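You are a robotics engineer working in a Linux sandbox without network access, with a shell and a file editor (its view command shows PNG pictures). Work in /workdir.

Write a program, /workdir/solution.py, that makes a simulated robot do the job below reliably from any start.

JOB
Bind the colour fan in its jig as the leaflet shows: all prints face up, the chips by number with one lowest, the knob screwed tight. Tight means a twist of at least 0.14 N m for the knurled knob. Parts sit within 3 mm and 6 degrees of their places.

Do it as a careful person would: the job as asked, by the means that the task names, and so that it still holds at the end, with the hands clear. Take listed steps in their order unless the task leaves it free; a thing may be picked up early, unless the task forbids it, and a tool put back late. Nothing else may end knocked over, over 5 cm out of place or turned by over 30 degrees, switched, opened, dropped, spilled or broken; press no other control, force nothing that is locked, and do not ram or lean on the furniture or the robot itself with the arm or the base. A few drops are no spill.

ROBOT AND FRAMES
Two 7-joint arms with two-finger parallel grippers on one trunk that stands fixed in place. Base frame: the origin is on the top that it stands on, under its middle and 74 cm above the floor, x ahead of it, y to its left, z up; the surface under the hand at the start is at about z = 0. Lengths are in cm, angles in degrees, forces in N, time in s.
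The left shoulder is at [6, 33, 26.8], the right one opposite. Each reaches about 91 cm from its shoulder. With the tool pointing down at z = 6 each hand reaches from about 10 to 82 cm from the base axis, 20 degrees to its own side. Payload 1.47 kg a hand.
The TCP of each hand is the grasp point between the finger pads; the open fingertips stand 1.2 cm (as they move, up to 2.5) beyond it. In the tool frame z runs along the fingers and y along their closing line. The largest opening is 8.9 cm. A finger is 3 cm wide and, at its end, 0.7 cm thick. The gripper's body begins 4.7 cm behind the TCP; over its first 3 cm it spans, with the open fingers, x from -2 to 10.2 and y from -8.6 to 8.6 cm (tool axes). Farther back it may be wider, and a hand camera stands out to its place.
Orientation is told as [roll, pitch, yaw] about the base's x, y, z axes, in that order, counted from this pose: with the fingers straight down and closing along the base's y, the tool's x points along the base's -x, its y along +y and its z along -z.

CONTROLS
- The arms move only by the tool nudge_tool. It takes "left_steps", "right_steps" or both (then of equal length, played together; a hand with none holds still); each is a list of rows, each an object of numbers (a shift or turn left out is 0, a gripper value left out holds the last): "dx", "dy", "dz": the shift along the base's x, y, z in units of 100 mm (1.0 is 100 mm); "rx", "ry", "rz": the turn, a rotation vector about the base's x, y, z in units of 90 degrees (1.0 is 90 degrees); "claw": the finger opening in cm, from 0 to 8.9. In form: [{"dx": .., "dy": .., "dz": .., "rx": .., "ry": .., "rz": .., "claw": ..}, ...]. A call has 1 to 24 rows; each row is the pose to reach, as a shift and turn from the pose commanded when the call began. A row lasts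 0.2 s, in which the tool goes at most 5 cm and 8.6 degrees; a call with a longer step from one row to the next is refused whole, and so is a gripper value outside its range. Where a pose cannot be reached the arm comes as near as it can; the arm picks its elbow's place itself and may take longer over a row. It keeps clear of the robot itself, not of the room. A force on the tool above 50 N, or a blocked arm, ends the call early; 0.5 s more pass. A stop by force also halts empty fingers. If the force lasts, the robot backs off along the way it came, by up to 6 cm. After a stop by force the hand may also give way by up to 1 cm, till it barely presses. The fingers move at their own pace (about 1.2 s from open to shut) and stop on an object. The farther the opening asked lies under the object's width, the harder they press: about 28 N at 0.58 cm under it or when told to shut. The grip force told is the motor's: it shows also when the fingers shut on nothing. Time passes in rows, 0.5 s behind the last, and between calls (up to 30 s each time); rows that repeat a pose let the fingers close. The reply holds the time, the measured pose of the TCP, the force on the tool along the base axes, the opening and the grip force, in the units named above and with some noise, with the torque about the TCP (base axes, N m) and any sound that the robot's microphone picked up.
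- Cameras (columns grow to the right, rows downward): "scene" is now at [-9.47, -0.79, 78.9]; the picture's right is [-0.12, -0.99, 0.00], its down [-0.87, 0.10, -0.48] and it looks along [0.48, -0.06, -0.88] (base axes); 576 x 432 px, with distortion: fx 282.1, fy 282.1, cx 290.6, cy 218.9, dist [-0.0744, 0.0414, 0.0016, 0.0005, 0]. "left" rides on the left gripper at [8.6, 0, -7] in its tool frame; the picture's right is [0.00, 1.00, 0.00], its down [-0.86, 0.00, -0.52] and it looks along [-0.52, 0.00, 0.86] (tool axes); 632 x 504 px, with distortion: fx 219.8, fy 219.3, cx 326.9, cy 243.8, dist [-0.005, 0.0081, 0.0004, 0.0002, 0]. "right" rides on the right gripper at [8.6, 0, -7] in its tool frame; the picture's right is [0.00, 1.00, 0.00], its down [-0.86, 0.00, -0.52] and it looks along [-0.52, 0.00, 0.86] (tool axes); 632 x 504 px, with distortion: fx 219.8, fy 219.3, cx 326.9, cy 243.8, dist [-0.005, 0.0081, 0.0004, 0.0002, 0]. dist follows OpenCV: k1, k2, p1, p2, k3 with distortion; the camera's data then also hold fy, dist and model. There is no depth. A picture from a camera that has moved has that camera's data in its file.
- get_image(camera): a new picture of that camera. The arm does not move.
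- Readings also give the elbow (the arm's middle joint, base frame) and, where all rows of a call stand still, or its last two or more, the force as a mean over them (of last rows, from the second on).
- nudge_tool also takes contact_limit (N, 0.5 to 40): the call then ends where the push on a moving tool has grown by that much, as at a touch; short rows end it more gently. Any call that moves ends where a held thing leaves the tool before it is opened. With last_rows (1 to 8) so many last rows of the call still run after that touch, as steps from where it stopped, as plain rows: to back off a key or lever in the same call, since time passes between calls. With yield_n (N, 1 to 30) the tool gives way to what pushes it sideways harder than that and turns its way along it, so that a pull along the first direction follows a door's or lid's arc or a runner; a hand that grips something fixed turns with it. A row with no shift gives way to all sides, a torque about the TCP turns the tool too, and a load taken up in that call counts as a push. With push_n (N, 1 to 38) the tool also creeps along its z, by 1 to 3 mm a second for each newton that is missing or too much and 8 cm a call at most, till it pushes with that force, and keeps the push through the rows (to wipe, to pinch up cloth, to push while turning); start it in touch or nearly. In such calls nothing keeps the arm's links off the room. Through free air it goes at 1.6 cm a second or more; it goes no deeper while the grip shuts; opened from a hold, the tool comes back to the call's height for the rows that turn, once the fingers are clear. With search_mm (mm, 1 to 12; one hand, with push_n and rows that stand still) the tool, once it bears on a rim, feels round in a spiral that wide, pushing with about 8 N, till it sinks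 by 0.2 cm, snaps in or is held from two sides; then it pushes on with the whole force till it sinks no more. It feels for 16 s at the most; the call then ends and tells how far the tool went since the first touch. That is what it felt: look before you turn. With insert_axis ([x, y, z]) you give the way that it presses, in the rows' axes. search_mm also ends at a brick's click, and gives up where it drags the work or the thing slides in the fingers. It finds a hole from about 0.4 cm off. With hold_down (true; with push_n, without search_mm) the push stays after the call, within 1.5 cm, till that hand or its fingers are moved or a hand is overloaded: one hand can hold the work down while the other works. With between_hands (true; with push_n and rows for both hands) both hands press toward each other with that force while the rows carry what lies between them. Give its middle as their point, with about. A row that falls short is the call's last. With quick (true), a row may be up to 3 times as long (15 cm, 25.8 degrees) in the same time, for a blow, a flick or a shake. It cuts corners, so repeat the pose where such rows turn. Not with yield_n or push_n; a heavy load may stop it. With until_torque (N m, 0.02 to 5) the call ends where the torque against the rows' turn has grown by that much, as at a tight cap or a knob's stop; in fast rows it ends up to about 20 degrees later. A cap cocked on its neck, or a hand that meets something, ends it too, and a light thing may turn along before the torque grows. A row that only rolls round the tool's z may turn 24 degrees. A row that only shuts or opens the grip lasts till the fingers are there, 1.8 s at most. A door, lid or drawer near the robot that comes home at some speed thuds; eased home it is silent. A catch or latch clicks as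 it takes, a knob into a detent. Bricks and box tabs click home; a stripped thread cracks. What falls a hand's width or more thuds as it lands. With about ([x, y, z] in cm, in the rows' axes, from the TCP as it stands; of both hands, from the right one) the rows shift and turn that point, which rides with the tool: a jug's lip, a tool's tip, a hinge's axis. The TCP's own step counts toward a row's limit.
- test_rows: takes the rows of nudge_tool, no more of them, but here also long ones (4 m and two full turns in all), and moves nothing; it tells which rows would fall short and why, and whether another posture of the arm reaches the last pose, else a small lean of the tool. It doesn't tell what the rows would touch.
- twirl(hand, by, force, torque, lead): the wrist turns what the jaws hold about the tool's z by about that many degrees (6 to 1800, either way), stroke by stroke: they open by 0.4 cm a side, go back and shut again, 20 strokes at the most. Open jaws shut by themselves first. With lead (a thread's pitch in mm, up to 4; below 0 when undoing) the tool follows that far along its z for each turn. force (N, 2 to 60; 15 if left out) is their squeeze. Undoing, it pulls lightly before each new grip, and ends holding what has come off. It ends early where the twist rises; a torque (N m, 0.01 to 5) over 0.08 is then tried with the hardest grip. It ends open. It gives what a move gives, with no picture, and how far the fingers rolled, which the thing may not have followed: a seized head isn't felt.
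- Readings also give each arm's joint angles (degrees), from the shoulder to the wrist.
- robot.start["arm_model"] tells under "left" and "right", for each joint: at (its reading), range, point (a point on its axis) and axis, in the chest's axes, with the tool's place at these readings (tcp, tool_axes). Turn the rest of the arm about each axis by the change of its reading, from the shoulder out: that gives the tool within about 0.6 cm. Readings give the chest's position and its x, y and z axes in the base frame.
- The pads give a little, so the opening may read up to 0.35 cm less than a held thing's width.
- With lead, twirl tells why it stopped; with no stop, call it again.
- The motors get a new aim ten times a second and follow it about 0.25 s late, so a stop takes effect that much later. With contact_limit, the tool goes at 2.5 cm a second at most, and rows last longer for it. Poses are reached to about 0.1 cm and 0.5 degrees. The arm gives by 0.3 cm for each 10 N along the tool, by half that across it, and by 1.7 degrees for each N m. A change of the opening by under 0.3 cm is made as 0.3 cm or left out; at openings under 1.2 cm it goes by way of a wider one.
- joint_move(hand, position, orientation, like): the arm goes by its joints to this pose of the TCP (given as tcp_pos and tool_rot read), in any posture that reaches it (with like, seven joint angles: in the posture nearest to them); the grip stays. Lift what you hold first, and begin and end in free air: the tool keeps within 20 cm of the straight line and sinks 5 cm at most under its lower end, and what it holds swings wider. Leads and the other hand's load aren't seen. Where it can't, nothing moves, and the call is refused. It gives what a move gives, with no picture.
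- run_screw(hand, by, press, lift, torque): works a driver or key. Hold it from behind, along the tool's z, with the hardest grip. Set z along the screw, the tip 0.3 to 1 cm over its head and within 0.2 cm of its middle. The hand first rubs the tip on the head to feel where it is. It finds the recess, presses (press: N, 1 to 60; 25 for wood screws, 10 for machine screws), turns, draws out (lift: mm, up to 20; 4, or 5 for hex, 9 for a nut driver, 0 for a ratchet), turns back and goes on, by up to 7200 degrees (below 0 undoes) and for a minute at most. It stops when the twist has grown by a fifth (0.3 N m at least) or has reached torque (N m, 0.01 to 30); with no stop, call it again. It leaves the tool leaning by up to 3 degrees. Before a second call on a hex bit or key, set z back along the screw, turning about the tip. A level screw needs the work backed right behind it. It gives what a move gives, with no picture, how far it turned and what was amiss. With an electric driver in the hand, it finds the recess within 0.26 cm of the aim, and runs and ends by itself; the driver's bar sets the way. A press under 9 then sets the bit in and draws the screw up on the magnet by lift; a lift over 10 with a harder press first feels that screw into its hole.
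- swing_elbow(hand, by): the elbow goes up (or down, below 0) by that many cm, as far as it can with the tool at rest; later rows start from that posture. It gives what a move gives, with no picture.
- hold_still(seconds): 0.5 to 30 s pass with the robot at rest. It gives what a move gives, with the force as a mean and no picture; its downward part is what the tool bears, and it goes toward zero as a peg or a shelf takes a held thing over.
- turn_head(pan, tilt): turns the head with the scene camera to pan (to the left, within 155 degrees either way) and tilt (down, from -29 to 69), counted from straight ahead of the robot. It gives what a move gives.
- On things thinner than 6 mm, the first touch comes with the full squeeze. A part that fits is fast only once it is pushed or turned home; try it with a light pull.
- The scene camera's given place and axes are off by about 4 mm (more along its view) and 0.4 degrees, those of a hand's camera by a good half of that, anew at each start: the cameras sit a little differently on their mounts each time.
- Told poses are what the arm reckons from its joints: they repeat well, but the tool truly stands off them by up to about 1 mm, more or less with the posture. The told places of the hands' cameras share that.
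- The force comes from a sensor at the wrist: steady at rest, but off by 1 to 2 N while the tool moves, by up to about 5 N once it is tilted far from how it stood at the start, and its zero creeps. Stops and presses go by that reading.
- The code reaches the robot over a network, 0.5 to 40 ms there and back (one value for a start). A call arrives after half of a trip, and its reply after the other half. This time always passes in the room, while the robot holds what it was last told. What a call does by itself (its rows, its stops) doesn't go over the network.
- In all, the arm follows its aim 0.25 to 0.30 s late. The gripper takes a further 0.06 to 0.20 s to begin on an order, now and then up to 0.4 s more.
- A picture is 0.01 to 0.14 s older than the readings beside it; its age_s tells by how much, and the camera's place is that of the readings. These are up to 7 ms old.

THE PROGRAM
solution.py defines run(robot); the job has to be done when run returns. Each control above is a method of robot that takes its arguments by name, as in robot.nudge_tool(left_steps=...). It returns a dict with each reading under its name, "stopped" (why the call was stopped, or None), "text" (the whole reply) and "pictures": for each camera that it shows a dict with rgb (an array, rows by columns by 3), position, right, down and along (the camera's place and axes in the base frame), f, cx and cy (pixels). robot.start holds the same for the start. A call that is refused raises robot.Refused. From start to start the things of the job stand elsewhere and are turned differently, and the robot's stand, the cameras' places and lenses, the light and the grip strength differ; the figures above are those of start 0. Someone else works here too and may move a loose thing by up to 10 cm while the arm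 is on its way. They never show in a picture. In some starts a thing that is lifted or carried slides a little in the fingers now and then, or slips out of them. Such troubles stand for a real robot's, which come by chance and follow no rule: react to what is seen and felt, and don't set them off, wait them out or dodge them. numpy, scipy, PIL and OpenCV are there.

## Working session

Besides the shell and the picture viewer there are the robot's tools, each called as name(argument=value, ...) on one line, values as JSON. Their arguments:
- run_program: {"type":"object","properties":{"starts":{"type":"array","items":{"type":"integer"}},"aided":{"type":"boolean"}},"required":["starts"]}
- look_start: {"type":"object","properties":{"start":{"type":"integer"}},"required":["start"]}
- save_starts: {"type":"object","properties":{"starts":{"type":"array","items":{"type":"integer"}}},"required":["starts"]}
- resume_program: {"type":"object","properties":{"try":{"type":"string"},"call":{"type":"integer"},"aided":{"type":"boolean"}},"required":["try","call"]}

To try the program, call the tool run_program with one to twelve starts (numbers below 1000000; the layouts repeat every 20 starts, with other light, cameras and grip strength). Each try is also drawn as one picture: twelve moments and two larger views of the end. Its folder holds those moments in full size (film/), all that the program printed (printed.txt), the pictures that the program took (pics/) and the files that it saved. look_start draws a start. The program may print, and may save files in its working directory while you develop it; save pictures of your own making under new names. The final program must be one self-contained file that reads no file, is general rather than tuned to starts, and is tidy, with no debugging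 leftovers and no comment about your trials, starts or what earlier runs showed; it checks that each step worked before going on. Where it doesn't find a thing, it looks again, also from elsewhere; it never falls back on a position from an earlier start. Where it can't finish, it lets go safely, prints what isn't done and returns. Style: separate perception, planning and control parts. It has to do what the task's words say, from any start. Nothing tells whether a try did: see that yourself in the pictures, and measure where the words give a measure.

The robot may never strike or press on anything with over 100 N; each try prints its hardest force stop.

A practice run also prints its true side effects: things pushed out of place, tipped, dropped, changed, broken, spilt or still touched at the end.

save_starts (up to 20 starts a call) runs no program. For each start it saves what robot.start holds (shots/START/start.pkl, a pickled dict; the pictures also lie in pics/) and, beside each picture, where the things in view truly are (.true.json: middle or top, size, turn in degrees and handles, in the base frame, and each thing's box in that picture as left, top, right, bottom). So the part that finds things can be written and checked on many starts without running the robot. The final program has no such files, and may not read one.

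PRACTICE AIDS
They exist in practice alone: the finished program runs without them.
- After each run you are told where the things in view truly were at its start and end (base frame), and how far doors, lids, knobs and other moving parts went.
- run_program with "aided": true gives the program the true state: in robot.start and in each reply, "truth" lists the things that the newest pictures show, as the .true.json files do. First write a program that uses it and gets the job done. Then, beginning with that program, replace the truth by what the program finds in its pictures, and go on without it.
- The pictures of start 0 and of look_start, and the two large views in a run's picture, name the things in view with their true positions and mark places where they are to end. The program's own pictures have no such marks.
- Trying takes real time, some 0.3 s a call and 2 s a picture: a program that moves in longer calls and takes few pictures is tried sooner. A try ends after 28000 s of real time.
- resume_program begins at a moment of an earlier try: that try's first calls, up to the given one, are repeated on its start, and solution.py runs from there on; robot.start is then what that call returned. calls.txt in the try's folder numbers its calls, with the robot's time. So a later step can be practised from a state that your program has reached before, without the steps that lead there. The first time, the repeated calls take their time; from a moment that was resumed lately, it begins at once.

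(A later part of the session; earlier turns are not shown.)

```bash
cd /workdir && ls && cat build.sh && wc -l src/*.py
```

```text
__pycache__
build.sh
dev.py
devlog.py
digits.txt
edit.py
expA.py
expB.py
expC.py
expD.py
expE.py
expF.py
expG.py
explib.py
geo.py
hl.sh
kin.py
kset.py
lg.py
m0.pkl
m0b.pkl
pics
runs
shots
sl.sh
solution.py
src
st.py
start0
t1.py
t10.py
t11.py
t12.py
t13.py
t14.py
t15.py
t16.py
t17.py
t18.py
t19.py
t2.py
t20.py
t21.py
t22.py
t23.py
t24.py
t25.py
t26.py
t27.py
t28.py
t29.py
t3.py
t30.py
t31.py
t32.py
t33.py
t34.py
t4.py
t5.py
t6.py
t7.py
t8.py
t9.py
tools_montage.py
tr.py
v
v.py
vk.py
zoom.py
#!/bin/bash
# build.sh final | build.sh [extra files]
cd /workdir
if [ "$1" = final ]; then cat src/*.py | grep -v '#dev$' > solution.py
else cat src/*.py devlog.py "$@" > solution.py; fi
python3 -m py_compile solution.py
   74 src/00_head.py
   96 src/10_geometry.py
  297 src/20_view.py
  284 src/30_parts.py
   94 src/35_knob.py
   81 src/50_arm.py
  168 src/55_plan.py
  116 src/70_hand.py
  323 src/80_job.py
 1533 total
```

```bash
cd /workdir && cat src/80_job.py
```

```text
# =============================================================================
# Control: the job
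# =============================================================================

class Job:
    """Takes the steps in order, each with a check and with further attempts."""

    def __init__(self, robot):
        self.robot = robot
        self.readings = dict(robot.start)
        self.left, self.right = (Hand(robot, side, self.readings) for side in ("left", "right"))
        self.steps = assembly_steps()
        self.done = 0
        self.room = None
        self.busy = None
        self.overviews = {}

    def run(self):
        self.prepare()
        for step in self.steps[self.done:]:
            log('=========', step.part.name); checkpoint(self)  #dev
            self.install(step)
            self.done += 1

    def prepare(self):
        self.room = Room(self.find_jig())
        self.park(self.left)
        for hand in (self.right, self.left):
            self.calibrate(hand)
        self.park(self.left)

    # ---- moving about ----

    def hands_for(self, point):
        """The hands that may go to a point, the nearer first."""
        aside = point[1] - self.room.jig[1, 3]
        hands = (self.left, self.right) if aside > 4 else (self.right, self.left)
        return hands if abs(aside) < 12 else hands[:1]

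    def park(self, hand):
        side = 1 if hand is self.left else -1
        pose = frame((self.room.jig[0, 3] + 3, self.room.jig[1, 3] + 31 * side, 16), tool_axes(0))
        self.swing(hand, pose, self.room.posture_for(hand.arm, [pose], hand.opening))
        self.busy = None
        self.overviews[hand.side] = hand.look()

    def swing(self, hand, pose, angles):
        """Takes an empty hand to a pose by way of the posture above it."""
        if angles is None:
            raise Mishap(f"the {hand.side} hand has no way to its place")
        hand.go(aloft(hand.pose))
        if not self.room.swing_is_clear(hand.arm, hand.angles, angles, hand.opening):
            back = [shifted(aloft(end), (-6, 0, 10)) for end in (hand.pose, pose)]
            hand.go(back[0])
            hand.swing_to(back[1], hand.arm.follow(angles, path_through(aloft(pose), back[1:], 4.0, 15.0))[-1])
        hand.swing_to(aloft(pose), angles)
        hand.go(pose)

    def travel(self, hand, pose, angles):
        if self.busy not in (None, hand):
            self.park(self.busy)
        self.busy = hand
        self.swing(hand, pose, angles)

    def look_from(self, point, yaws, hands=None):
        """A picture with the TCP at a point and the camera toward the first yaw that can be had."""
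        for hand, yaw, lean in product(hands or self.hands_for(point), yaws, (0, 15)):
            pose = frame(point, tool_axes(yaw, lean))
            angles = self.room.posture_for(hand.arm, [pose], hand.opening)
            if angles is not None:
                self.travel(hand, pose, angles)
                return hand.look()
        return None

    # ---- finding things ----

    def find_jig(self):
        def pictures():
            yield from (View(self.readings["pictures"][camera]) for camera in ("right", "left", "scene"))
            for hand, x, y in ((self.left, 30, 24), (self.right, 28, -8), (self.right, 22, -20), (self.left, 24, 16)):
                pose = frame((x, y, 30), tool_axes(0))
                hand.swing_to(pose, hand.arm.posture(pose, 30 if hand is self.left else 0))
                yield hand.look()
        for view in pictures():
            pose, quality = best_of(Jig().find(view))
            log('jig', pose, quality)  #dev
            if quality > 0.75:
                return pose
        raise Mishap("the jig is not to be seen")

    def calibrate(self, hand):
        """Learns from the empty jig how the hand's camera sits, and where the jig is for this arm."""
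        jig, views = self.room.jig, []
        for yaw, x, height in ((0, 0, 20), (0, -1, 11), (65, -2, 12), (-65, -2, 12), (0, -4, 9.5)):
            views.append(self.look_from(apply(jig, (x, 0, height)), yaws_near(heading(jig) + yaw, 20), [hand]))
            if len(views) == 1:
                jig, _ = Jig().fit(views, jig, doubt=0.6, tries=12)
        hand.mount, hand.jig, quality = Jig().calibrate(views, jig)
        log('CALIB', hand.side, hand.mount, hand.jig, quality)  #dev
        if quality < 0.6:
            raise Mishap(f"the {hand.side} camera does not make out the jig")
        self.room.jig = hand.jig

    def fresh_views(self, near):
        """Pictures from ever more places, beginning around where a part was last known."""
        if near is not None:
            for yaw in (0, 90, -90):
                yield self.look_from(np.r_[near[:2, 3], 17], yaws_near(yaw, 45))
        for y, x in product((-30, -15, 0, 15, 30, -45, 45), (11, 2, -7)):
            yield self.look_from(apply(self.room.jig, (x, y, 16)), yaws_near(0, 90))

    def locate(self, part, near):
        """Where a part is, by the pictures at hand or else by new ones."""
        def spot(view, rests):
            found = best_of([found for rest in rests for found in part.find(view, rest)] if view else [])
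            log('locate', part.name, view and view.number, *found)  #dev
            return found
        known = list(self.overviews.values()) if near is None else []
        for view in chain(known, self.fresh_views(near)):
            pose, quality = spot(view, part.rests[:1] if view in known else part.rests)
            if part.likely < quality <= part.sure:
                pose, quality = spot(self.look_from(pose[:3, 3] + 10 * UP, yaws_near(0, 45)), part.rests)
                quality += 0.15
            if quality > part.sure:
                return pose
        raise Unfinished(f"the {part.name} is not to be found")

    def inspect(self, part, pose):
        """The pose of a small part from several sides."""
        views = []
        for yaw in (70, -70, 0):
            views.append(self.look_from(pose[:3, 3] + UP * part.look_height, yaws_near(yaw, 35)))
        return self.confirm(part, part.survey, list(filter(None, views)), pose)

    def confirm(self, part, fit, views, pose):
        fitted, quality = fit(views, pose)
        log('confirm', part.name, pose, '->', fitted, quality)  #dev
        if quality < part.likely:
            raise Mishap(f"the {part.name} is not where it was seen")
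        return fitted

    # ---- one step ----

    def install(self, step):
        near = None
        for attempt in range(8):
            try:
                near = self.locate(step.part, near)
                if not isinstance(step.part, Strip):
                    near = self.inspect(step.part, near)
                if isinstance(step.part, Knob):
                    near = self.set_upright(step, near)
                hand = self.pick(step, near, attempt)
                self.insert(step, hand)
                near = step.place(hand.jig, step.seat)
                if isinstance(step.part, Knob):
                    self.tighten(step, hand)
                self.check(step, hand)
                return
            except Mishap as mishap:
                print(f"{step.part.name}: {mishap}")
                log('MISHAP', step.part.name, str(mishap))  #dev
                near = self.recover(near)
        raise Unfinished(f"the {step.part.name} could not be put in place")

    def recover(self, near):
        """Frees the busy hand; returns where the part is to be looked for."""
        hand = self.busy
        if hand is not None and hand.held is not None:
            if hand.holds():
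                self.put_back(hand)
            near, hand.held = hand.pose @ hand.held, None
        return near

    def put_back(self, hand):
        """Sets what the hand holds down where it was taken."""
        above = shifted(hand.taken_at @ inverse(hand.held), UP)
        hand.move(*self.room.way(hand.arm, hand.pose, above, TRAVEL_HEIGHT - 1, hand.opening))
        hand.press(shifted(above, -1.3 * UP))
        hand.set_opening(hand.opening + 1.2)

    def pick(self, step, pose, attempt):
        for hand, (variant, grip) in product(self.hands_for(pose[:3, 3]), step.grasps(pose, attempt)):
            tool, seated = variant @ grip, step.place(hand.jig, step.seat + 0.6) @ grip
            height = step.place(hand.jig, CARRY_HEIGHT)[2, 3] + grip[2, 3]
            way = self.room.way(hand.arm, tool, seated, height, step.opening)
            angles = self.room.posture_for(hand.arm, [tool, *way], step.opening)
            if angles is not None:
                break
        else:
            raise Unfinished(f"no hand can take the {step.part.name} where it lies")
        hand.set_opening(step.opening)
        self.travel(hand, shifted(tool, 4.5 * UP), angles)
        pose = self.confirm(step.part, step.part.refit, [hand.look()], variant)
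        self.take(hand, pose, pose @ grip, step.width)
        return hand

    def take(self, hand, pose, tool, width):
        """Goes down around a part and grips it. The fingertips sink as they shut, so it feels that deep first."""
        sink = fingertip_depth(width) - fingertip_depth(hand.opening) + 0.02
        hand.go(shifted(tool, 1.6 * UP))
        hand.press(shifted(tool, -sink * UP), stride=0.2)
        height = hand.pose[2, 3] + sink
        if height > tool[2, 3] + 0.5:
            raise Mishap("something is in the way of the fingers")
        hand.move(raised(tool, max(height, tool[2, 3])))
        hand.grip(pose, width)

    def insert(self, step, hand):
        """Carries the held part over its place and lowers it there."""
        def tool_at(underside, aside=(0, 0)):
            return step.place(hand.jig, underside) @ level(*aside, 0) @ inverse(hand.held)
        hand.go(*self.room.way(hand.arm, hand.pose, tool_at(step.entry + 0.6), tool_at(CARRY_HEIGHT)[2, 3], step.opening))
        for count, aside in enumerate(step.probes):
            view = self.gauge(step, hand)
            if isinstance(step, PostStep) and count == 0:
                hand.jig = Jig().aim(view, hand.jig)
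            if self.lower(step, hand, tool_at(step.entry + 0.35, aside), tool_at(step.seat)[2, 3]):
                return
            hand.go(shifted(hand.pose, 0.7 * UP))
            hand.go(tool_at(step.entry + 0.6))
        raise Mishap("it does not go down in its place")

    def lower(self, step, hand, start, height):
        """Lowers the tool from a pose to a height; tells whether the held part went home."""
        hand.go(start)
        eye = apply(hand.held, (POCKET_X - step.x, 0, -step.base))
        start = shifted(hand.pose, apply(start, eye) - apply(hand.pose, eye))
        low = raised(start, height)
        low = shifted(low, UP * max(0.0, self.room.stack_top + 0.1 - fingertip_height(low)))
        if not self.room.is_clear(low, hand.opening):
            raise Mishap("it has slid too far in the fingers")
        entered = raised(start, max(low[2, 3], start[2, 3] - 1.7))
        if not hand.press(start, entered) and entered[2, 3] > low[2, 3]:
            hand.press(low, stride=0.3)
        underside = apply(hand.pose, eye)[2]
        log('insert', 'underside', underside, 'short', hand.pose[2, 3] - low[2, 3], inverse(hand.jig @ level(POCKET_X, 0, 0)) @ hand.pose @ hand.held @ level(POCKET_X - step.x, 0, 0))  #dev
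        return hand.pose[2, 3] < low[2, 3] + 0.2 or (isinstance(step.part, Knob) and underside < POST_TOP - 0.2)

    def gauge(self, step, hand):
        """Measures how the part sits in the fingers; returns the picture."""
        view = hand.look()
        pose, quality = step.part.in_hand(view, hand.pose @ hand.held)
        log('gauge', inverse(hand.pose @ hand.held) @ pose, quality)  #dev
        if quality < step.part.likely:
            raise Mishap("it is not seen in the fingers")
        hand.held = inverse(hand.pose) @ pose
        return view

    def check(self, step, hand):
        """Lets go, and looks whether the part lies in its place."""
        hand.release(step.opening)
        hand.go(shifted(hand.pose, UP * (POST_TOP + 1.0 - fingertip_height(hand.pose))))
        seat = step.place(hand.jig, step.seat)
        pose, quality = step.part.seated(hand.look(), seat)
        miss = inverse(seat) @ pose
        log('check', miss, quality)  #dev
        if quality < step.part.likely or np.linalg.norm(miss[:3, 3]) > 0.45 or tilt(miss) > 5:
            raise Mishap("it does not lie in its place")
        self.room.post_top = POST_TOP
        if isinstance(step.part, Strip):
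            self.room.stack_top = step.seat + step.base

    # ---- the knob ----

    def set_upright(self, step, pose):
        for _ in range(6):
            if tilt(pose) < 12:
                return pose
            pose = self.inspect(step.part, self.turn_knob(step, pose))
        raise Mishap("it does not come to stand on its open face")

    def turn_knob(self, step, pose):
        for hand, (take, leave) in product(self.hands_for(pose[:3, 3]), knob_turns(pose, self.room.spots())):
            way = self.room.way(hand.arm, take, leave, CARRY_HEIGHT + 3, step.opening)
            angles = self.room.posture_for(hand.arm, [take, *way], step.opening)
            if angles is not None:
                break
        else:
            raise Unfinished("no hand can turn the knob where it lies")
        log('turn_knob', hand.side, take, leave)  #dev
        hand.set_opening(step.opening)
        self.travel(hand, shifted(take, 4.5 * UP), angles)
        moved = self.confirm(step.part, step.part.refit, [hand.look()], pose)[:3, 3] - pose[:3, 3]
        self.take(hand, shifted(pose, moved), shifted(take, moved), step.width)
        hand.go(*way[:-1], shifted(leave, UP))
        hand.press(shifted(leave, -0.4 * UP))
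        pose = hand.pose @ hand.held
        hand.release(step.opening)
        hand.go(shifted(hand.pose, 5 * UP))
        return pose

    def tighten(self, step, hand):
        """Screws the knob down until two calls in a row end at the full twist."""
        hand.held, tight = None, 0
        for _ in range(8):
            reply = hand.call("twirl", hand=hand.side, by=720, torque=KNOB_TWIST, lead=THREAD_PITCH_MM, force=15)
            tight = tight + 1 if "torque" in (reply["stopped"] or "") else 0
            if tight == 2:
                return
            hand.go(frame(apply(hand.jig, (POCKET_X, 0, hand.pose[2, 3])), tool_axes(heading(hand.pose))))
        raise Mishap("it does not come tight")

    # ---- the end ----

    def finish(self):
        """Leaves both hands empty and clear of the work."""
        if self.busy is not None:
            self.recover(None)
            self.park(self.busy)


def run(robot):
    job = Job(robot)
    try:
        job.run()
        print("The fan is bound and the knob is tight.")
    except (Mishap, Unfinished, robot.Refused) as trouble:
        print(f"Stopped: {trouble}. Not done: {', '.join(step.part.name for step in job.steps[job.done:])}.")
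    try:
        job.finish()
    except (Mishap, robot.Refused) as trouble:
        print(f"The hands could not be parked: {trouble}.")
```

```bash
cd /workdir && cat src/00_head.py src/10_geometry.py src/20_view.py
```

```text
"""Binds the colour fan: post, back cover, chips 1 to 12, title cover, washer, knob."""

from functools import cached_property
from itertools import chain, product

import cv2
import numpy as np
from scipy.optimize import least_squares
from scipy.spatial.transform import Rotation

# All lengths are in cm, angles in degrees.

# The gripper: openings, and how far the fingertips then stand beyond the TCP.
FINGER_ARC = ((0.0, 2.0, 3.6, 5.0, 6.0, 7.0, 8.9), (2.48, 2.53, 2.47, 2.31, 2.13, 1.9, 1.26))
PAD_WIDTH, PAD_TIP = 3.0, 2.5

# Heights of what a part can rest on.
TABLE_TOP, PLATE_TOP, RACK_TOP, WASHER_REST, RAIL_TOP = 0.0, 1.0, 1.2, 1.9, 2.0

# The jig, from the middle of its plate with x toward the guides.
POCKET_X, POCKET_FLOOR, BED_TOP, GUIDE_X, GUIDE_TOP = -4.25, 1.5, 2.0, 4.2, 6.0
STRIP_X, LEAFLET_X = -0.25, 20.5

# The parts.
STRIP_WIDTH, STRIP_HOLE_X, CHIP_THICKNESS, COVER_THICKNESS = 3.6, -4.0, 0.24, 0.3
POST_HEAD, POST_HEAD_HEIGHT, POST_WIDTH, POST_SHOULDER, POST_LENGTH = 1.6, 0.4, 0.8, 4.4, 5.5
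WASHER_WIDTH, WASHER_THICKNESS, HOLE_WIDTH = 2.2, 0.4, 0.9
KNOB_WIDTH, KNOB_HEIGHT, THREAD_PITCH_MM = 2.4, 1.35, 1.25
POST_TOP = POCKET_FLOOR + POST_LENGTH

# Heights of the TCP on its way and of the underside of what it carries; limits of the arms.
TRAVEL_HEIGHT, CARRY_HEIGHT = 14.0, 7.8
JOINT_SLACK, LEFT_LIMIT, TRUNK_RADIUS = 6.0, 51.0, 11.0

# The twist (N m) that the knob is tightened with; 0.14 counts as tight.
KNOB_TWIST = 0.2

# The change of colour per pixel that makes a clear edge; how much larger a strip looks than it is.
EDGE_STRENGTH, EDGE_BLOOM = 4.0, 0.035

WOOD, STEEL, PAPER, INK = (130, 104, 78), (165, 163, 163), (228, 228, 228), (45, 46, 48)
CREAM, STRIPE_GREEN, PLATE_BLUE = (232, 220, 178), (60, 102, 92), (92, 103, 112)
CHIP_COLOURS = ((205, 55, 50), (220, 118, 52), (222, 192, 48), (52, 110, 58), (46, 122, 128), (62, 82, 165),
                (76, 52, 110), (235, 155, 182), (115, 82, 58), (88, 91, 96), (166, 172, 182), (208, 212, 212))

# The numbers on the chips' labels, in cells of 0.15 cm.
NUMBERS = """
......++.... ....++++.... ....+++..... .....++++... ...++++++... .....++.....
....+##+.... ...+####+... ...+####+... ....+###+... ...#####+... ...+####+...
....###+.... ...###+##... ...##+##+... ....+###+... ...##++++... ...##++##...
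....+##+.... ...##++##... ...##.+##... ....####+... ...##+...... ...##+.#+...
.....+#+.... ...##++##... .....+##+... ....#+##+... ...#####.... ...##+......
.....+##.... ......+#+... .....+##.... ...+#+##+... ...##+##+... ...##+##+...
.....+##.... .....+##+... .....+##+... ...+#.##+... ...++.+##... ...######...
.....+##.... .....##+.... ......+#+... ...##.##+... ......+##... ...##++##...
.....+##.... ....+#+..... ...##.+##... ...##+##+... ...##.+##... ...##++##...
.....+#+.... ...+##+..... ...##.+#+... ..+######... ...##++##... ...##++##...
.....+#+.... ...#####+... ...#####+... ...+++##+... ...#####+... ...#####+...
.....+#+.... ...######... ...+###+.... ......+#+... ...+####.... ...+####+...
...++++++... .....++..... .....++..... ..++...+++.. ...+++..++.. ..++...++...
...######... ...+####+... ....####+... .+##+.####+. ..+##+.+##.. .+##..####+.
...+++###... ...##+###... ...+##+#+... +###++##+##. .+###++###.. +###++##+##.
......##+... ...##.+##... ...##+.##... ++##+##+.##. .++##+++##.. ++##++#+.##+
.....+##.... ...##++#+... ...##+.##... ..##+##+.##. ...##+.+##.. ..##++#+.##+
.....##+.... ...+####+... ...##++##... ..##+##+.##. ...##+.+##.. ..##+...+##.
.....##+.... ...#####+... ...+#####... ..##+##+.##. ...##+.+##.. ..##....##+.
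....+##..... ...##.+##... ....+++##... ..##+##+.##. ...##+.+##.. ..##...+##..
....##+..... ...##.+##... .......##... ..##+##+.##. ...##+.+##.. ..##..+##...
....##+..... ...##++##... ...+#++##... ..##+##+.##. ...##+.+##.. ..##+.##+...
...+##+..... ...#####+... ...+####+... ..##++#####. ...##+.+##.. ..##.+##+++.
...+##...... ....####.... ....####.... ..##+.+###+. ...##+.+##.. ..##.+#####+
"""


# =============================================================================
# Geometry
# =============================================================================

UP = np.array([0.0, 0.0, 1.0])
TOOL_DOWN = np.diag([-1.0, 1.0, -1.0])


def unit(v):
    v = np.asarray(v, float)
    return v / np.maximum(np.linalg.norm(v, axis=-1, keepdims=True), 1e-9)


def frame(position=(0, 0, 0), axes=None):
    """A 4 x 4 pose."""
    pose = np.eye(4)
    pose[:3, 3] = position
    if axes is not None:
        pose[:3, :3] = axes
    return pose


def spin(x=0.0, y=0.0, z=0.0):
    """The rotation matrix of a rotation vector in degrees."""
    return cv2.Rodrigues(np.radians([float(x), float(y), float(z)]))[0]


def level(x, y, z, heading=0.0):
    return frame((x, y, z), spin(z=heading))


def offset(values):
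    """The pose of a shift (three values) and a rotation vector (three values)."""
    return frame(values[:3], spin(*values[3:6]))


def shifted(pose, by):
    return frame(pose[:3, 3] + by, pose[:3, :3])


def raised(pose, height):
    return frame((pose[0, 3], pose[1, 3], height), pose[:3, :3])


def apply(pose, points):
    return np.asarray(points, float) @ pose[:3, :3].T + pose[:3, 3]


def inverse(pose):
    return frame(-pose[:3, 3] @ pose[:3, :3], pose[:3, :3].T)


def turn_between(a, b):
    """The rotation vector (degrees, base axes) that turns pose a into pose b."""
    return Rotation.from_matrix(b[:3, :3] @ a[:3, :3].T).as_rotvec(degrees=True)


def distance(a, b):
    return float(np.linalg.norm(a[:3, 3] - b[:3, 3]))


def between(a, b, share):
    return frame(a[:3, 3] + share * (b[:3, 3] - a[:3, 3]),
                 spin(*(share * turn_between(a, b))) @ a[:3, :3])


def heading(pose):
    return bearing(pose[:3, 0])


def tilt(pose):
    return float(np.degrees(np.arccos(np.clip(pose[2, 2], -1, 1))))


def bearing(vector):
    return float(np.degrees(np.arctan2(vector[1], vector[0])))


def wrapped(angle, period=360.0):
    return (angle + period / 2) % period - period / 2


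def tool_axes(yaw, lean=0.0):
    """Fingers down. The camera stands toward `yaw`; with `lean` the wrist leans toward it."""
    return spin(z=yaw + 180) @ spin(y=-lean) @ TOOL_DOWN


def box(xs, ys, zs):
    return np.array([(x, y, z) for x in xs for y in ys for z in zs], float)


def fingertip_depth(opening):
    """How far the fingertips stand beyond the TCP; they move on arcs."""
    return float(np.interp(opening, *FINGER_ARC))


# =============================================================================
# Perception: pictures, and fitting of known outlines to them
# =============================================================================

class View:
    """One picture with its camera. `mount` corrects the told pose of the camera."""

    def __init__(self, picture, mount=None):
        self.rgb = np.ascontiguousarray(picture["rgb"])
        self.pixels = self.rgb.astype(np.float32)
        u, _, vt = np.linalg.svd(np.array([picture[k] for k in ("right", "down", "along")]).T)
        self.told = frame(picture["position"], u @ vt)
        self.pose = self.told if mount is None else self.told @ mount
        self.focal = np.array([picture["f"], picture.get("fy", picture["f"])])
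        self.centre = np.array([picture["cx"], picture["cy"]])
        self.lens = np.array(picture.get("dist", np.zeros(5)), float)
        self.free = np.ones(self.rgb.shape[:2], np.uint8)
        self.brightness = float(np.median(self.pixels[:300:4, ::4]))
        self.tool = None

    def ride_on(self, tool, opening, margin=5):
        """Marks what the gripper that carries the camera hides."""
        self.tool = tool
        for corners in gripper_hulls(opening):
            self.cover(apply(tool, corners), margin)
        return self

    @property
    def eye(self):
        return self.pose[:3, 3]

    @cached_property
    def brass(self):
        """The contours of what has the colour of brass."""
        red, green, blue = np.moveaxis(cv2.GaussianBlur(self.pixels, (0, 0), 0.8) + 1, -1, 0)
        free = self.free > 0
        cast = 0.78 / min(np.median((blue / green)[free]), 0.9)
        # Colour bleeds from bright spots into the dark beside them.
        bleed = np.maximum(0.2 * cv2.dilate(green, np.ones((7, 7))), 0.14 * self.brightness)
        yellowness = (green - cast * blue) / (green + bleed)
        mask = (yellowness > 0.31) & (green > 0.45 * red) & free
        mask = cv2.morphologyEx(mask.astype(np.uint8), cv2.MORPH_OPEN, np.ones((3, 3)))
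        gleam = (green > 0.92 * red) & (red > 235) & (yellowness > 0.03)
        mask[gleam & (cv2.dilate(mask, np.ones((9, 9))) > 0)] = 1
        mask = cv2.morphologyEx(mask, cv2.MORPH_CLOSE, np.ones((3, 3)))
        mask = cv2.morphologyEx(mask, cv2.MORPH_OPEN, cv2.getStructuringElement(cv2.MORPH_ELLIPSE, (5, 5)))
        contours = cv2.findContours(mask, cv2.RETR_EXTERNAL, cv2.CHAIN_APPROX_NONE)[0]
        return [contour[:, 0].astype(float) for contour in contours if cv2.contourArea(contour) > 25]

    def project(self, points, pose=None):
        pose = self.pose if pose is None else pose
        local = (np.asarray(points, float) - pose[:3, 3]) @ pose[:3, :3]
        depth = np.maximum(local[..., 2], 0.2)
        x, y = np.clip(local[..., 0] / depth, -3, 3), np.clip(local[..., 1] / depth, -3, 3)
        k1, k2, p1, p2, k3 = self.lens
        r2 = np.minimum(x * x + y * y, 4.0)
        gain = 1 + r2 * (k1 + r2 * (k2 + r2 * k3))
        bent = np.stack([x * gain + 2 * p1 * x * y + p2 * (r2 + 2 * x * x),
                         y * gain + 2 * p2 * x * y + p1 * (r2 + 2 * y * y)], -1)
        return bent * self.focal + self.centre

    def ray(self, pixel):
        matrix = np.array([[self.focal[0], 0, self.centre[0]], [0, self.focal[1], self.centre[1]], [0, 0, 1]])
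        x, y = cv2.undistortPoints(np.array(pixel, float).reshape(1, 1, 2), matrix, self.lens).ravel()
        return unit(self.pose[:3, :3] @ [x, y, 1.0])

    def on_plane(self, pixel, height):
        ray = self.ray(pixel)
        return self.eye + ray * (height - self.eye[2]) / min(ray[2], -0.05)

    def cover(self, corners, margin=2):
        """Marks what the convex body with these corners hides."""
        hull = cv2.convexHull(self.project(corners).round().astype(np.int32))
        cv2.fillConvexPoly(self.free, hull, 0)
        cv2.polylines(self.free, [hull], True, 0, 2 * margin)

    def shows(self, pixels, border=3):
        rows, cols = self.free.shape
        u, v = np.moveaxis(np.round(pixels).astype(int), -1, 0)
        inside = (u >= border) & (u < cols - border) & (v >= border) & (v < rows - border)
        return inside & (self.free[np.clip(v, 0, rows - 1), np.clip(u, 0, cols - 1)] > 0)

    def sample(self, pixels, image=None):
        image = self.pixels if image is None else image
        grid = np.asarray(pixels, np.float32)
        flat = grid.reshape(-1, grid.shape[-2], 2) if grid.ndim > 2 else grid[None]
        values = cv2.remap(image, flat, None, cv2.INTER_LINEAR, borderMode=cv2.BORDER_REPLICATE)
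        return values.reshape(grid.shape[:-1] + image.shape[2:])

    def colours(self, points):
        """The colours at those of the points that the picture shows."""
        pixels = self.project(points).reshape(-1, 2)
        return self.sample(pixels)[self.shows(pixels)]

    def flatten(self, pose, xs, ys):
        """The plane z = 0 of a pose as a picture (rows along x), and where it is seen."""
        x, y = np.meshgrid(xs, ys, indexing="ij")
        pixels = self.project(apply(pose, np.stack([x, y, 0 * x], -1)))
        return self.sample(pixels), self.shows(pixels)


def gripper_hulls(opening):
    """Convex bodies (tool frame) that cover the gripper in its own camera."""
    half, tip = opening / 2, fingertip_depth(opening)
    hulls = [box((-4, 3.75), (-4.6, 4.6), (-6.4, -5.0))]
    for side in (-1, 1):
        knuckle = box((-1.5, 1.5), (side * (half + 0.2), side * (half + 2.6)), (tip - 5.4, tip - 3.3))
        pad = box((-1.5, 1.5), (side * half, side * (half + 0.7)), (tip - 3.7, tip))
        root = box((-1.5, 2.0), (side * 1.5, side * 7.5), (-7.5, -6.0))
        hulls += [pad, np.vstack([box((-1.5, 1.5), (side * (half + 0.7),), (tip,)), knuckle]),
                  np.vstack([knuckle, root])]
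    return hulls


class Outline:
    """Edge points of a part with their tangents.

    `walls` is the depth of the wall beneath an edge; below zero, the edge is the foot of a wall.
    A point with a radius lies on the axis of a round piece and stands for one of its flanks.
    """

    def __init__(self, points, tangents, walls=0.0, radii=0.0):
        self.points = points
        self.tangents = np.broadcast_to(tangents, points.shape)
        self.walls, self.radii = (np.broadcast_to(np.asarray(v, float), len(points)) for v in (walls, radii))

    def __add__(self, other):
        return Outline(*(np.concatenate([getattr(self, k), getattr(other, k)])
                         for k in ("points", "tangents", "walls", "radii")))

    @staticmethod
    def line(a, b, z, wall, count):
        a, b = np.array([*a, z], float), np.array([*b, z], float)
        return Outline(a + (np.arange(count)[:, None] + 1) / (count + 1) * (b - a), unit(b - a), wall)

    @staticmethod
    def rectangle(x0, x1, y0, y1, z, wall, counts):
        corners = [(x0, y0), (x1, y0), (x1, y1), (x0, y1), (x0, y0)]
        sides = [Outline.line(corners[k], corners[k + 1], z, wall, counts[k % 2]) for k in range(4)]
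        return sum(sides[1:], sides[0])

    @staticmethod
    def arc(x, y, z, radius, wall, count, start=0.0, end=360.0):
        """Counterclockwise for a rim, clockwise for a hole."""
        angles = np.radians(start + (end - start) * (np.arange(count) + 0.5) / count)
        cos, sin = np.cos(angles), np.sin(angles)
        return Outline(np.stack([x + radius * cos, y + radius * sin, z + 0 * cos], -1),
                       np.sign(end - start) * np.stack([-sin, cos, 0 * cos], -1), wall)

    @staticmethod
    def flanks(z0, z1, radius, count):
        points = np.outer(np.linspace(z0, z1, count), UP)
        return Outline(points, UP, 0, radius) + Outline(points, UP, 0, -radius)

    def grown(self, by):
        return Outline(self.points + by * np.cross(self.tangents, UP), self.tangents, self.walls)

    def with_feet(self):
        return self + Outline(self.points - self.walls[:, None] * UP, self.tangents, -self.walls)

    def seen(self, view, pose, camera=None):
        """Pixels, normals and uncertainty (infinite if hidden). A wall that shows blurs its edge."""
        points, tangents = apply(pose, self.points), self.tangents @ pose[:3, :3].T
        if self.radii.any():
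            points = points + self.radii[:, None] * unit(np.cross(tangents, points - view.eye))
        pixels, ahead, foot = view.project(
            [points, points + 0.02 * tangents, points - self.walls[:, None] * pose[:3, 2]], camera)
        normals = unit(ahead - pixels)[:, ::-1] * (-1, 1)
        wall = np.maximum(np.sign(self.walls) * np.sum((foot - pixels) * normals, -1), 0)
        blurred = 0.6 * wall * np.exp(-(wall / 2.5) ** 2) * (self.walls > 0)
        sigma = np.where(self.walls < 0, np.where(wall > 2.5, 0.5, np.inf), np.hypot(0.4, 0.4 * np.minimum(wall, 3.0)))
        return pixels + blurred[:, None] * normals, normals, sigma


def nearest_edges(view, pixels, normals, reach):
    """For each pixel the way along its normal to the clearest edge close by, and its strength.

    An edge that runs askew counts for less.
    """
    steps = np.arange(-reach - 1.5, reach + 1.6, 0.5)
    across = normals[:, ::-1] * (-1, 1)
    grid = pixels[:, None] + steps[:, None] * normals[:, None]
    before, through, after = (view.sample(grid + k * across[:, None]) for k in (-1.2, 0, 1.2))
    profile = (before + through + after) / 3
    slope = np.linalg.norm(profile[:, 4:] + profile[:, 3:-1] - profile[:, 1:-3] - profile[:, :-4], axis=-1) / 3
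    askew = np.linalg.norm(after - before, axis=-1)[:, 3:-3] / 2.4
    left, middle, right, ways = slope[:, :-2], slope[:, 1:-1], slope[:, 2:], steps[3:-3]
    strength = np.where((middle >= left) & (middle >= right), np.maximum(middle - 1.2 * askew, 0), 0)
    pick = np.arange(len(pixels)), (strength * np.exp(-0.5 * (ways / (0.7 * reach)) ** 2)).argmax(1)
    bend = np.maximum(2 * middle[pick] - left[pick] - right[pick], 1e-6)
    return ways[pick[1]] + np.clip(0.25 * (right[pick] - left[pick]) / bend, -0.25, 0.25), strength[pick]


def fit_edges(views, predict, spread, reaches=(6, 4, 2.5, 2), start=None):
    """Finds the values (near zero, by `spread`) at which predict(values, view) lies on edges.

    Returns them with the share of the visible outline that lies on an edge.
    """
    spread = np.asarray(spread, float)
    values = np.zeros(len(spread)) if start is None else np.array(start, float)
    free = np.flatnonzero(spread > 0)
    for reach in reaches:
        misses, strengths, sigmas, slopes = [], [], [], []
        for view in views:
            pixels, normals, sigma = predict(values, view)
            keep = view.shows(pixels) & np.isfinite(sigma)
            if not keep.any():
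                continue
            miss, strength = nearest_edges(view, pixels[keep], normals[keep], reach)
            moved = [predict(values + 1e-3 * np.eye(len(values))[k], view)[0] for k in free]
            slopes.append(np.sum((np.array(moved) - pixels) * normals, -1).T[keep] / 1e-3)
            misses.append(miss)
            strengths.append(strength)
            sigmas.append(sigma[keep])
        if sum(map(len, misses)) < 8:
            return values, 0.0
        miss, strength, sigma, slope = map(np.concatenate, (misses, strengths, sigmas, slopes))
        clear = strength ** 2 / (strength ** 2 + EDGE_STRENGTH ** 2)
        step = np.zeros(len(free))
        for tolerance in np.geomspace(reach, max(0.2 * reach, 0.5), 6):
            weight = clear / sigma ** 2 / (1 + ((miss - slope @ step) / tolerance) ** 2) ** 2
            step = np.linalg.solve((slope.T * weight) @ slope + np.diag(spread[free] ** -2.0),
                                   (slope.T * weight) @ miss - values[free] / spread[free] ** 2)
        values[free] += step
    on_edge = (np.abs(miss - slope @ step) < 0.6 + sigma) & (strength > 0.5 * EDGE_STRENGTH)
    return values, float(on_edge.mean())


def fit_pose(views, outline, pose, spread, reaches=(5, 3.5, 2.5, 2), tries=1, enough=0.88, judge=None):
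    """Refines a pose; `spread` tells how far it may shift and turn along its own axes.

    Further tries begin at scattered poses, until the fit is good enough. `judge` gives a factor
    on the quality of a fitted pose.
    """
    scatter = np.random.default_rng(0).normal(size=(tries, 6)) * spread
    scatter[0] = 0
    best, best_quality = pose, -1.0
    for start in scatter:
        values, quality = fit_edges(views, lambda v, view: outline.seen(view, pose @ offset(v)), spread, reaches, start)
        if judge is not None:
            quality *= judge(pose @ offset(values))
        if quality > best_quality + 0.02:
            best, best_quality = pose @ offset(values), quality
        if best_quality >= enough:
            break
    return best, best_quality


class Pattern:
    """How something flat looks from above, to search pictures for it."""

    def __init__(self, length, width, cell, ground, layers, shade=lambda colours: colours):
        """`layers` lists (shape, colour); a shape tells for x and y whether they lie in it.

        `shade` turns colours into the values that are compared.
        """
        counts = [2 * round(size / cell / 2) + 1 for size in (length, width)]
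        x, y = np.meshgrid(*((np.arange(4 * n) - 2 * n + 0.5) * cell / 4 for n in counts), indexing="ij")
        image = np.full(x.shape + (3,), ground, np.float32)
        for shape, colour in layers:
            image[shape(x, y)] = colour
        self.cell, self.shade = cell, shade
        self.image = cv2.GaussianBlur(shade(cv2.resize(image, counts[::-1], interpolation=cv2.INTER_AREA)), (0, 0), 0.7)

    def search(self, view, height, headings, count):
        """The level poses at this height where the picture is most like the pattern."""
        half = int(min(1.15 * (view.eye[2] - height) + 6, 45.0) / self.cell)
        centre = view.on_plane(view.centre - (0, 50), height)[:2]
        span = np.arange(-half, half + 1) * self.cell
        flat, seen = view.flatten(level(*centre, height), span, span)
        flat[~seen] = np.median(flat[seen], 0)
        flat = cv2.GaussianBlur(self.shade(flat), (0, 0), 0.6)
        # A fine chequer keeps faint shadows from scoring as well as real contrast.
        chequer = (np.indices(flat.shape)[:2].sum(0) % 2 * 12).astype(np.float32)
        margin = np.array(self.image.shape[:2]) // 2
        peaks = []
        for angle in headings:
            turned = cv2.warpAffine(flat, cv2.getRotationMatrix2D((half, half), -angle, 1), seen.shape)
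            score = cv2.matchTemplate(turned + chequer, self.image, cv2.TM_CCOEFF_NORMED)
            for cell in np.argwhere((score == cv2.dilate(score, np.ones((9, 9)))) & (score > 0.3)):
                place = centre + spin(z=angle)[:2, :2] @ (cell + margin - half) * self.cell
                peaks.append((score[tuple(cell)], *place, angle))
        poses = []
        for _, x, y, angle in sorted(peaks, reverse=True):
            if len(poses) < count and all(np.hypot(*(pose[:2, 3] - (x, y))) > 1.5 for pose in poses):
                poses.append(level(x, y, height, angle))
        return poses


def patch(x0, x1, y0, y1):
    return lambda x, y: (x0 < x) & (x < x1) & (y0 < y) & (y < y1)


def disc(diameter, centre=0.0):
    return lambda x, y: np.hypot(x - centre, y) < diameter / 2
```

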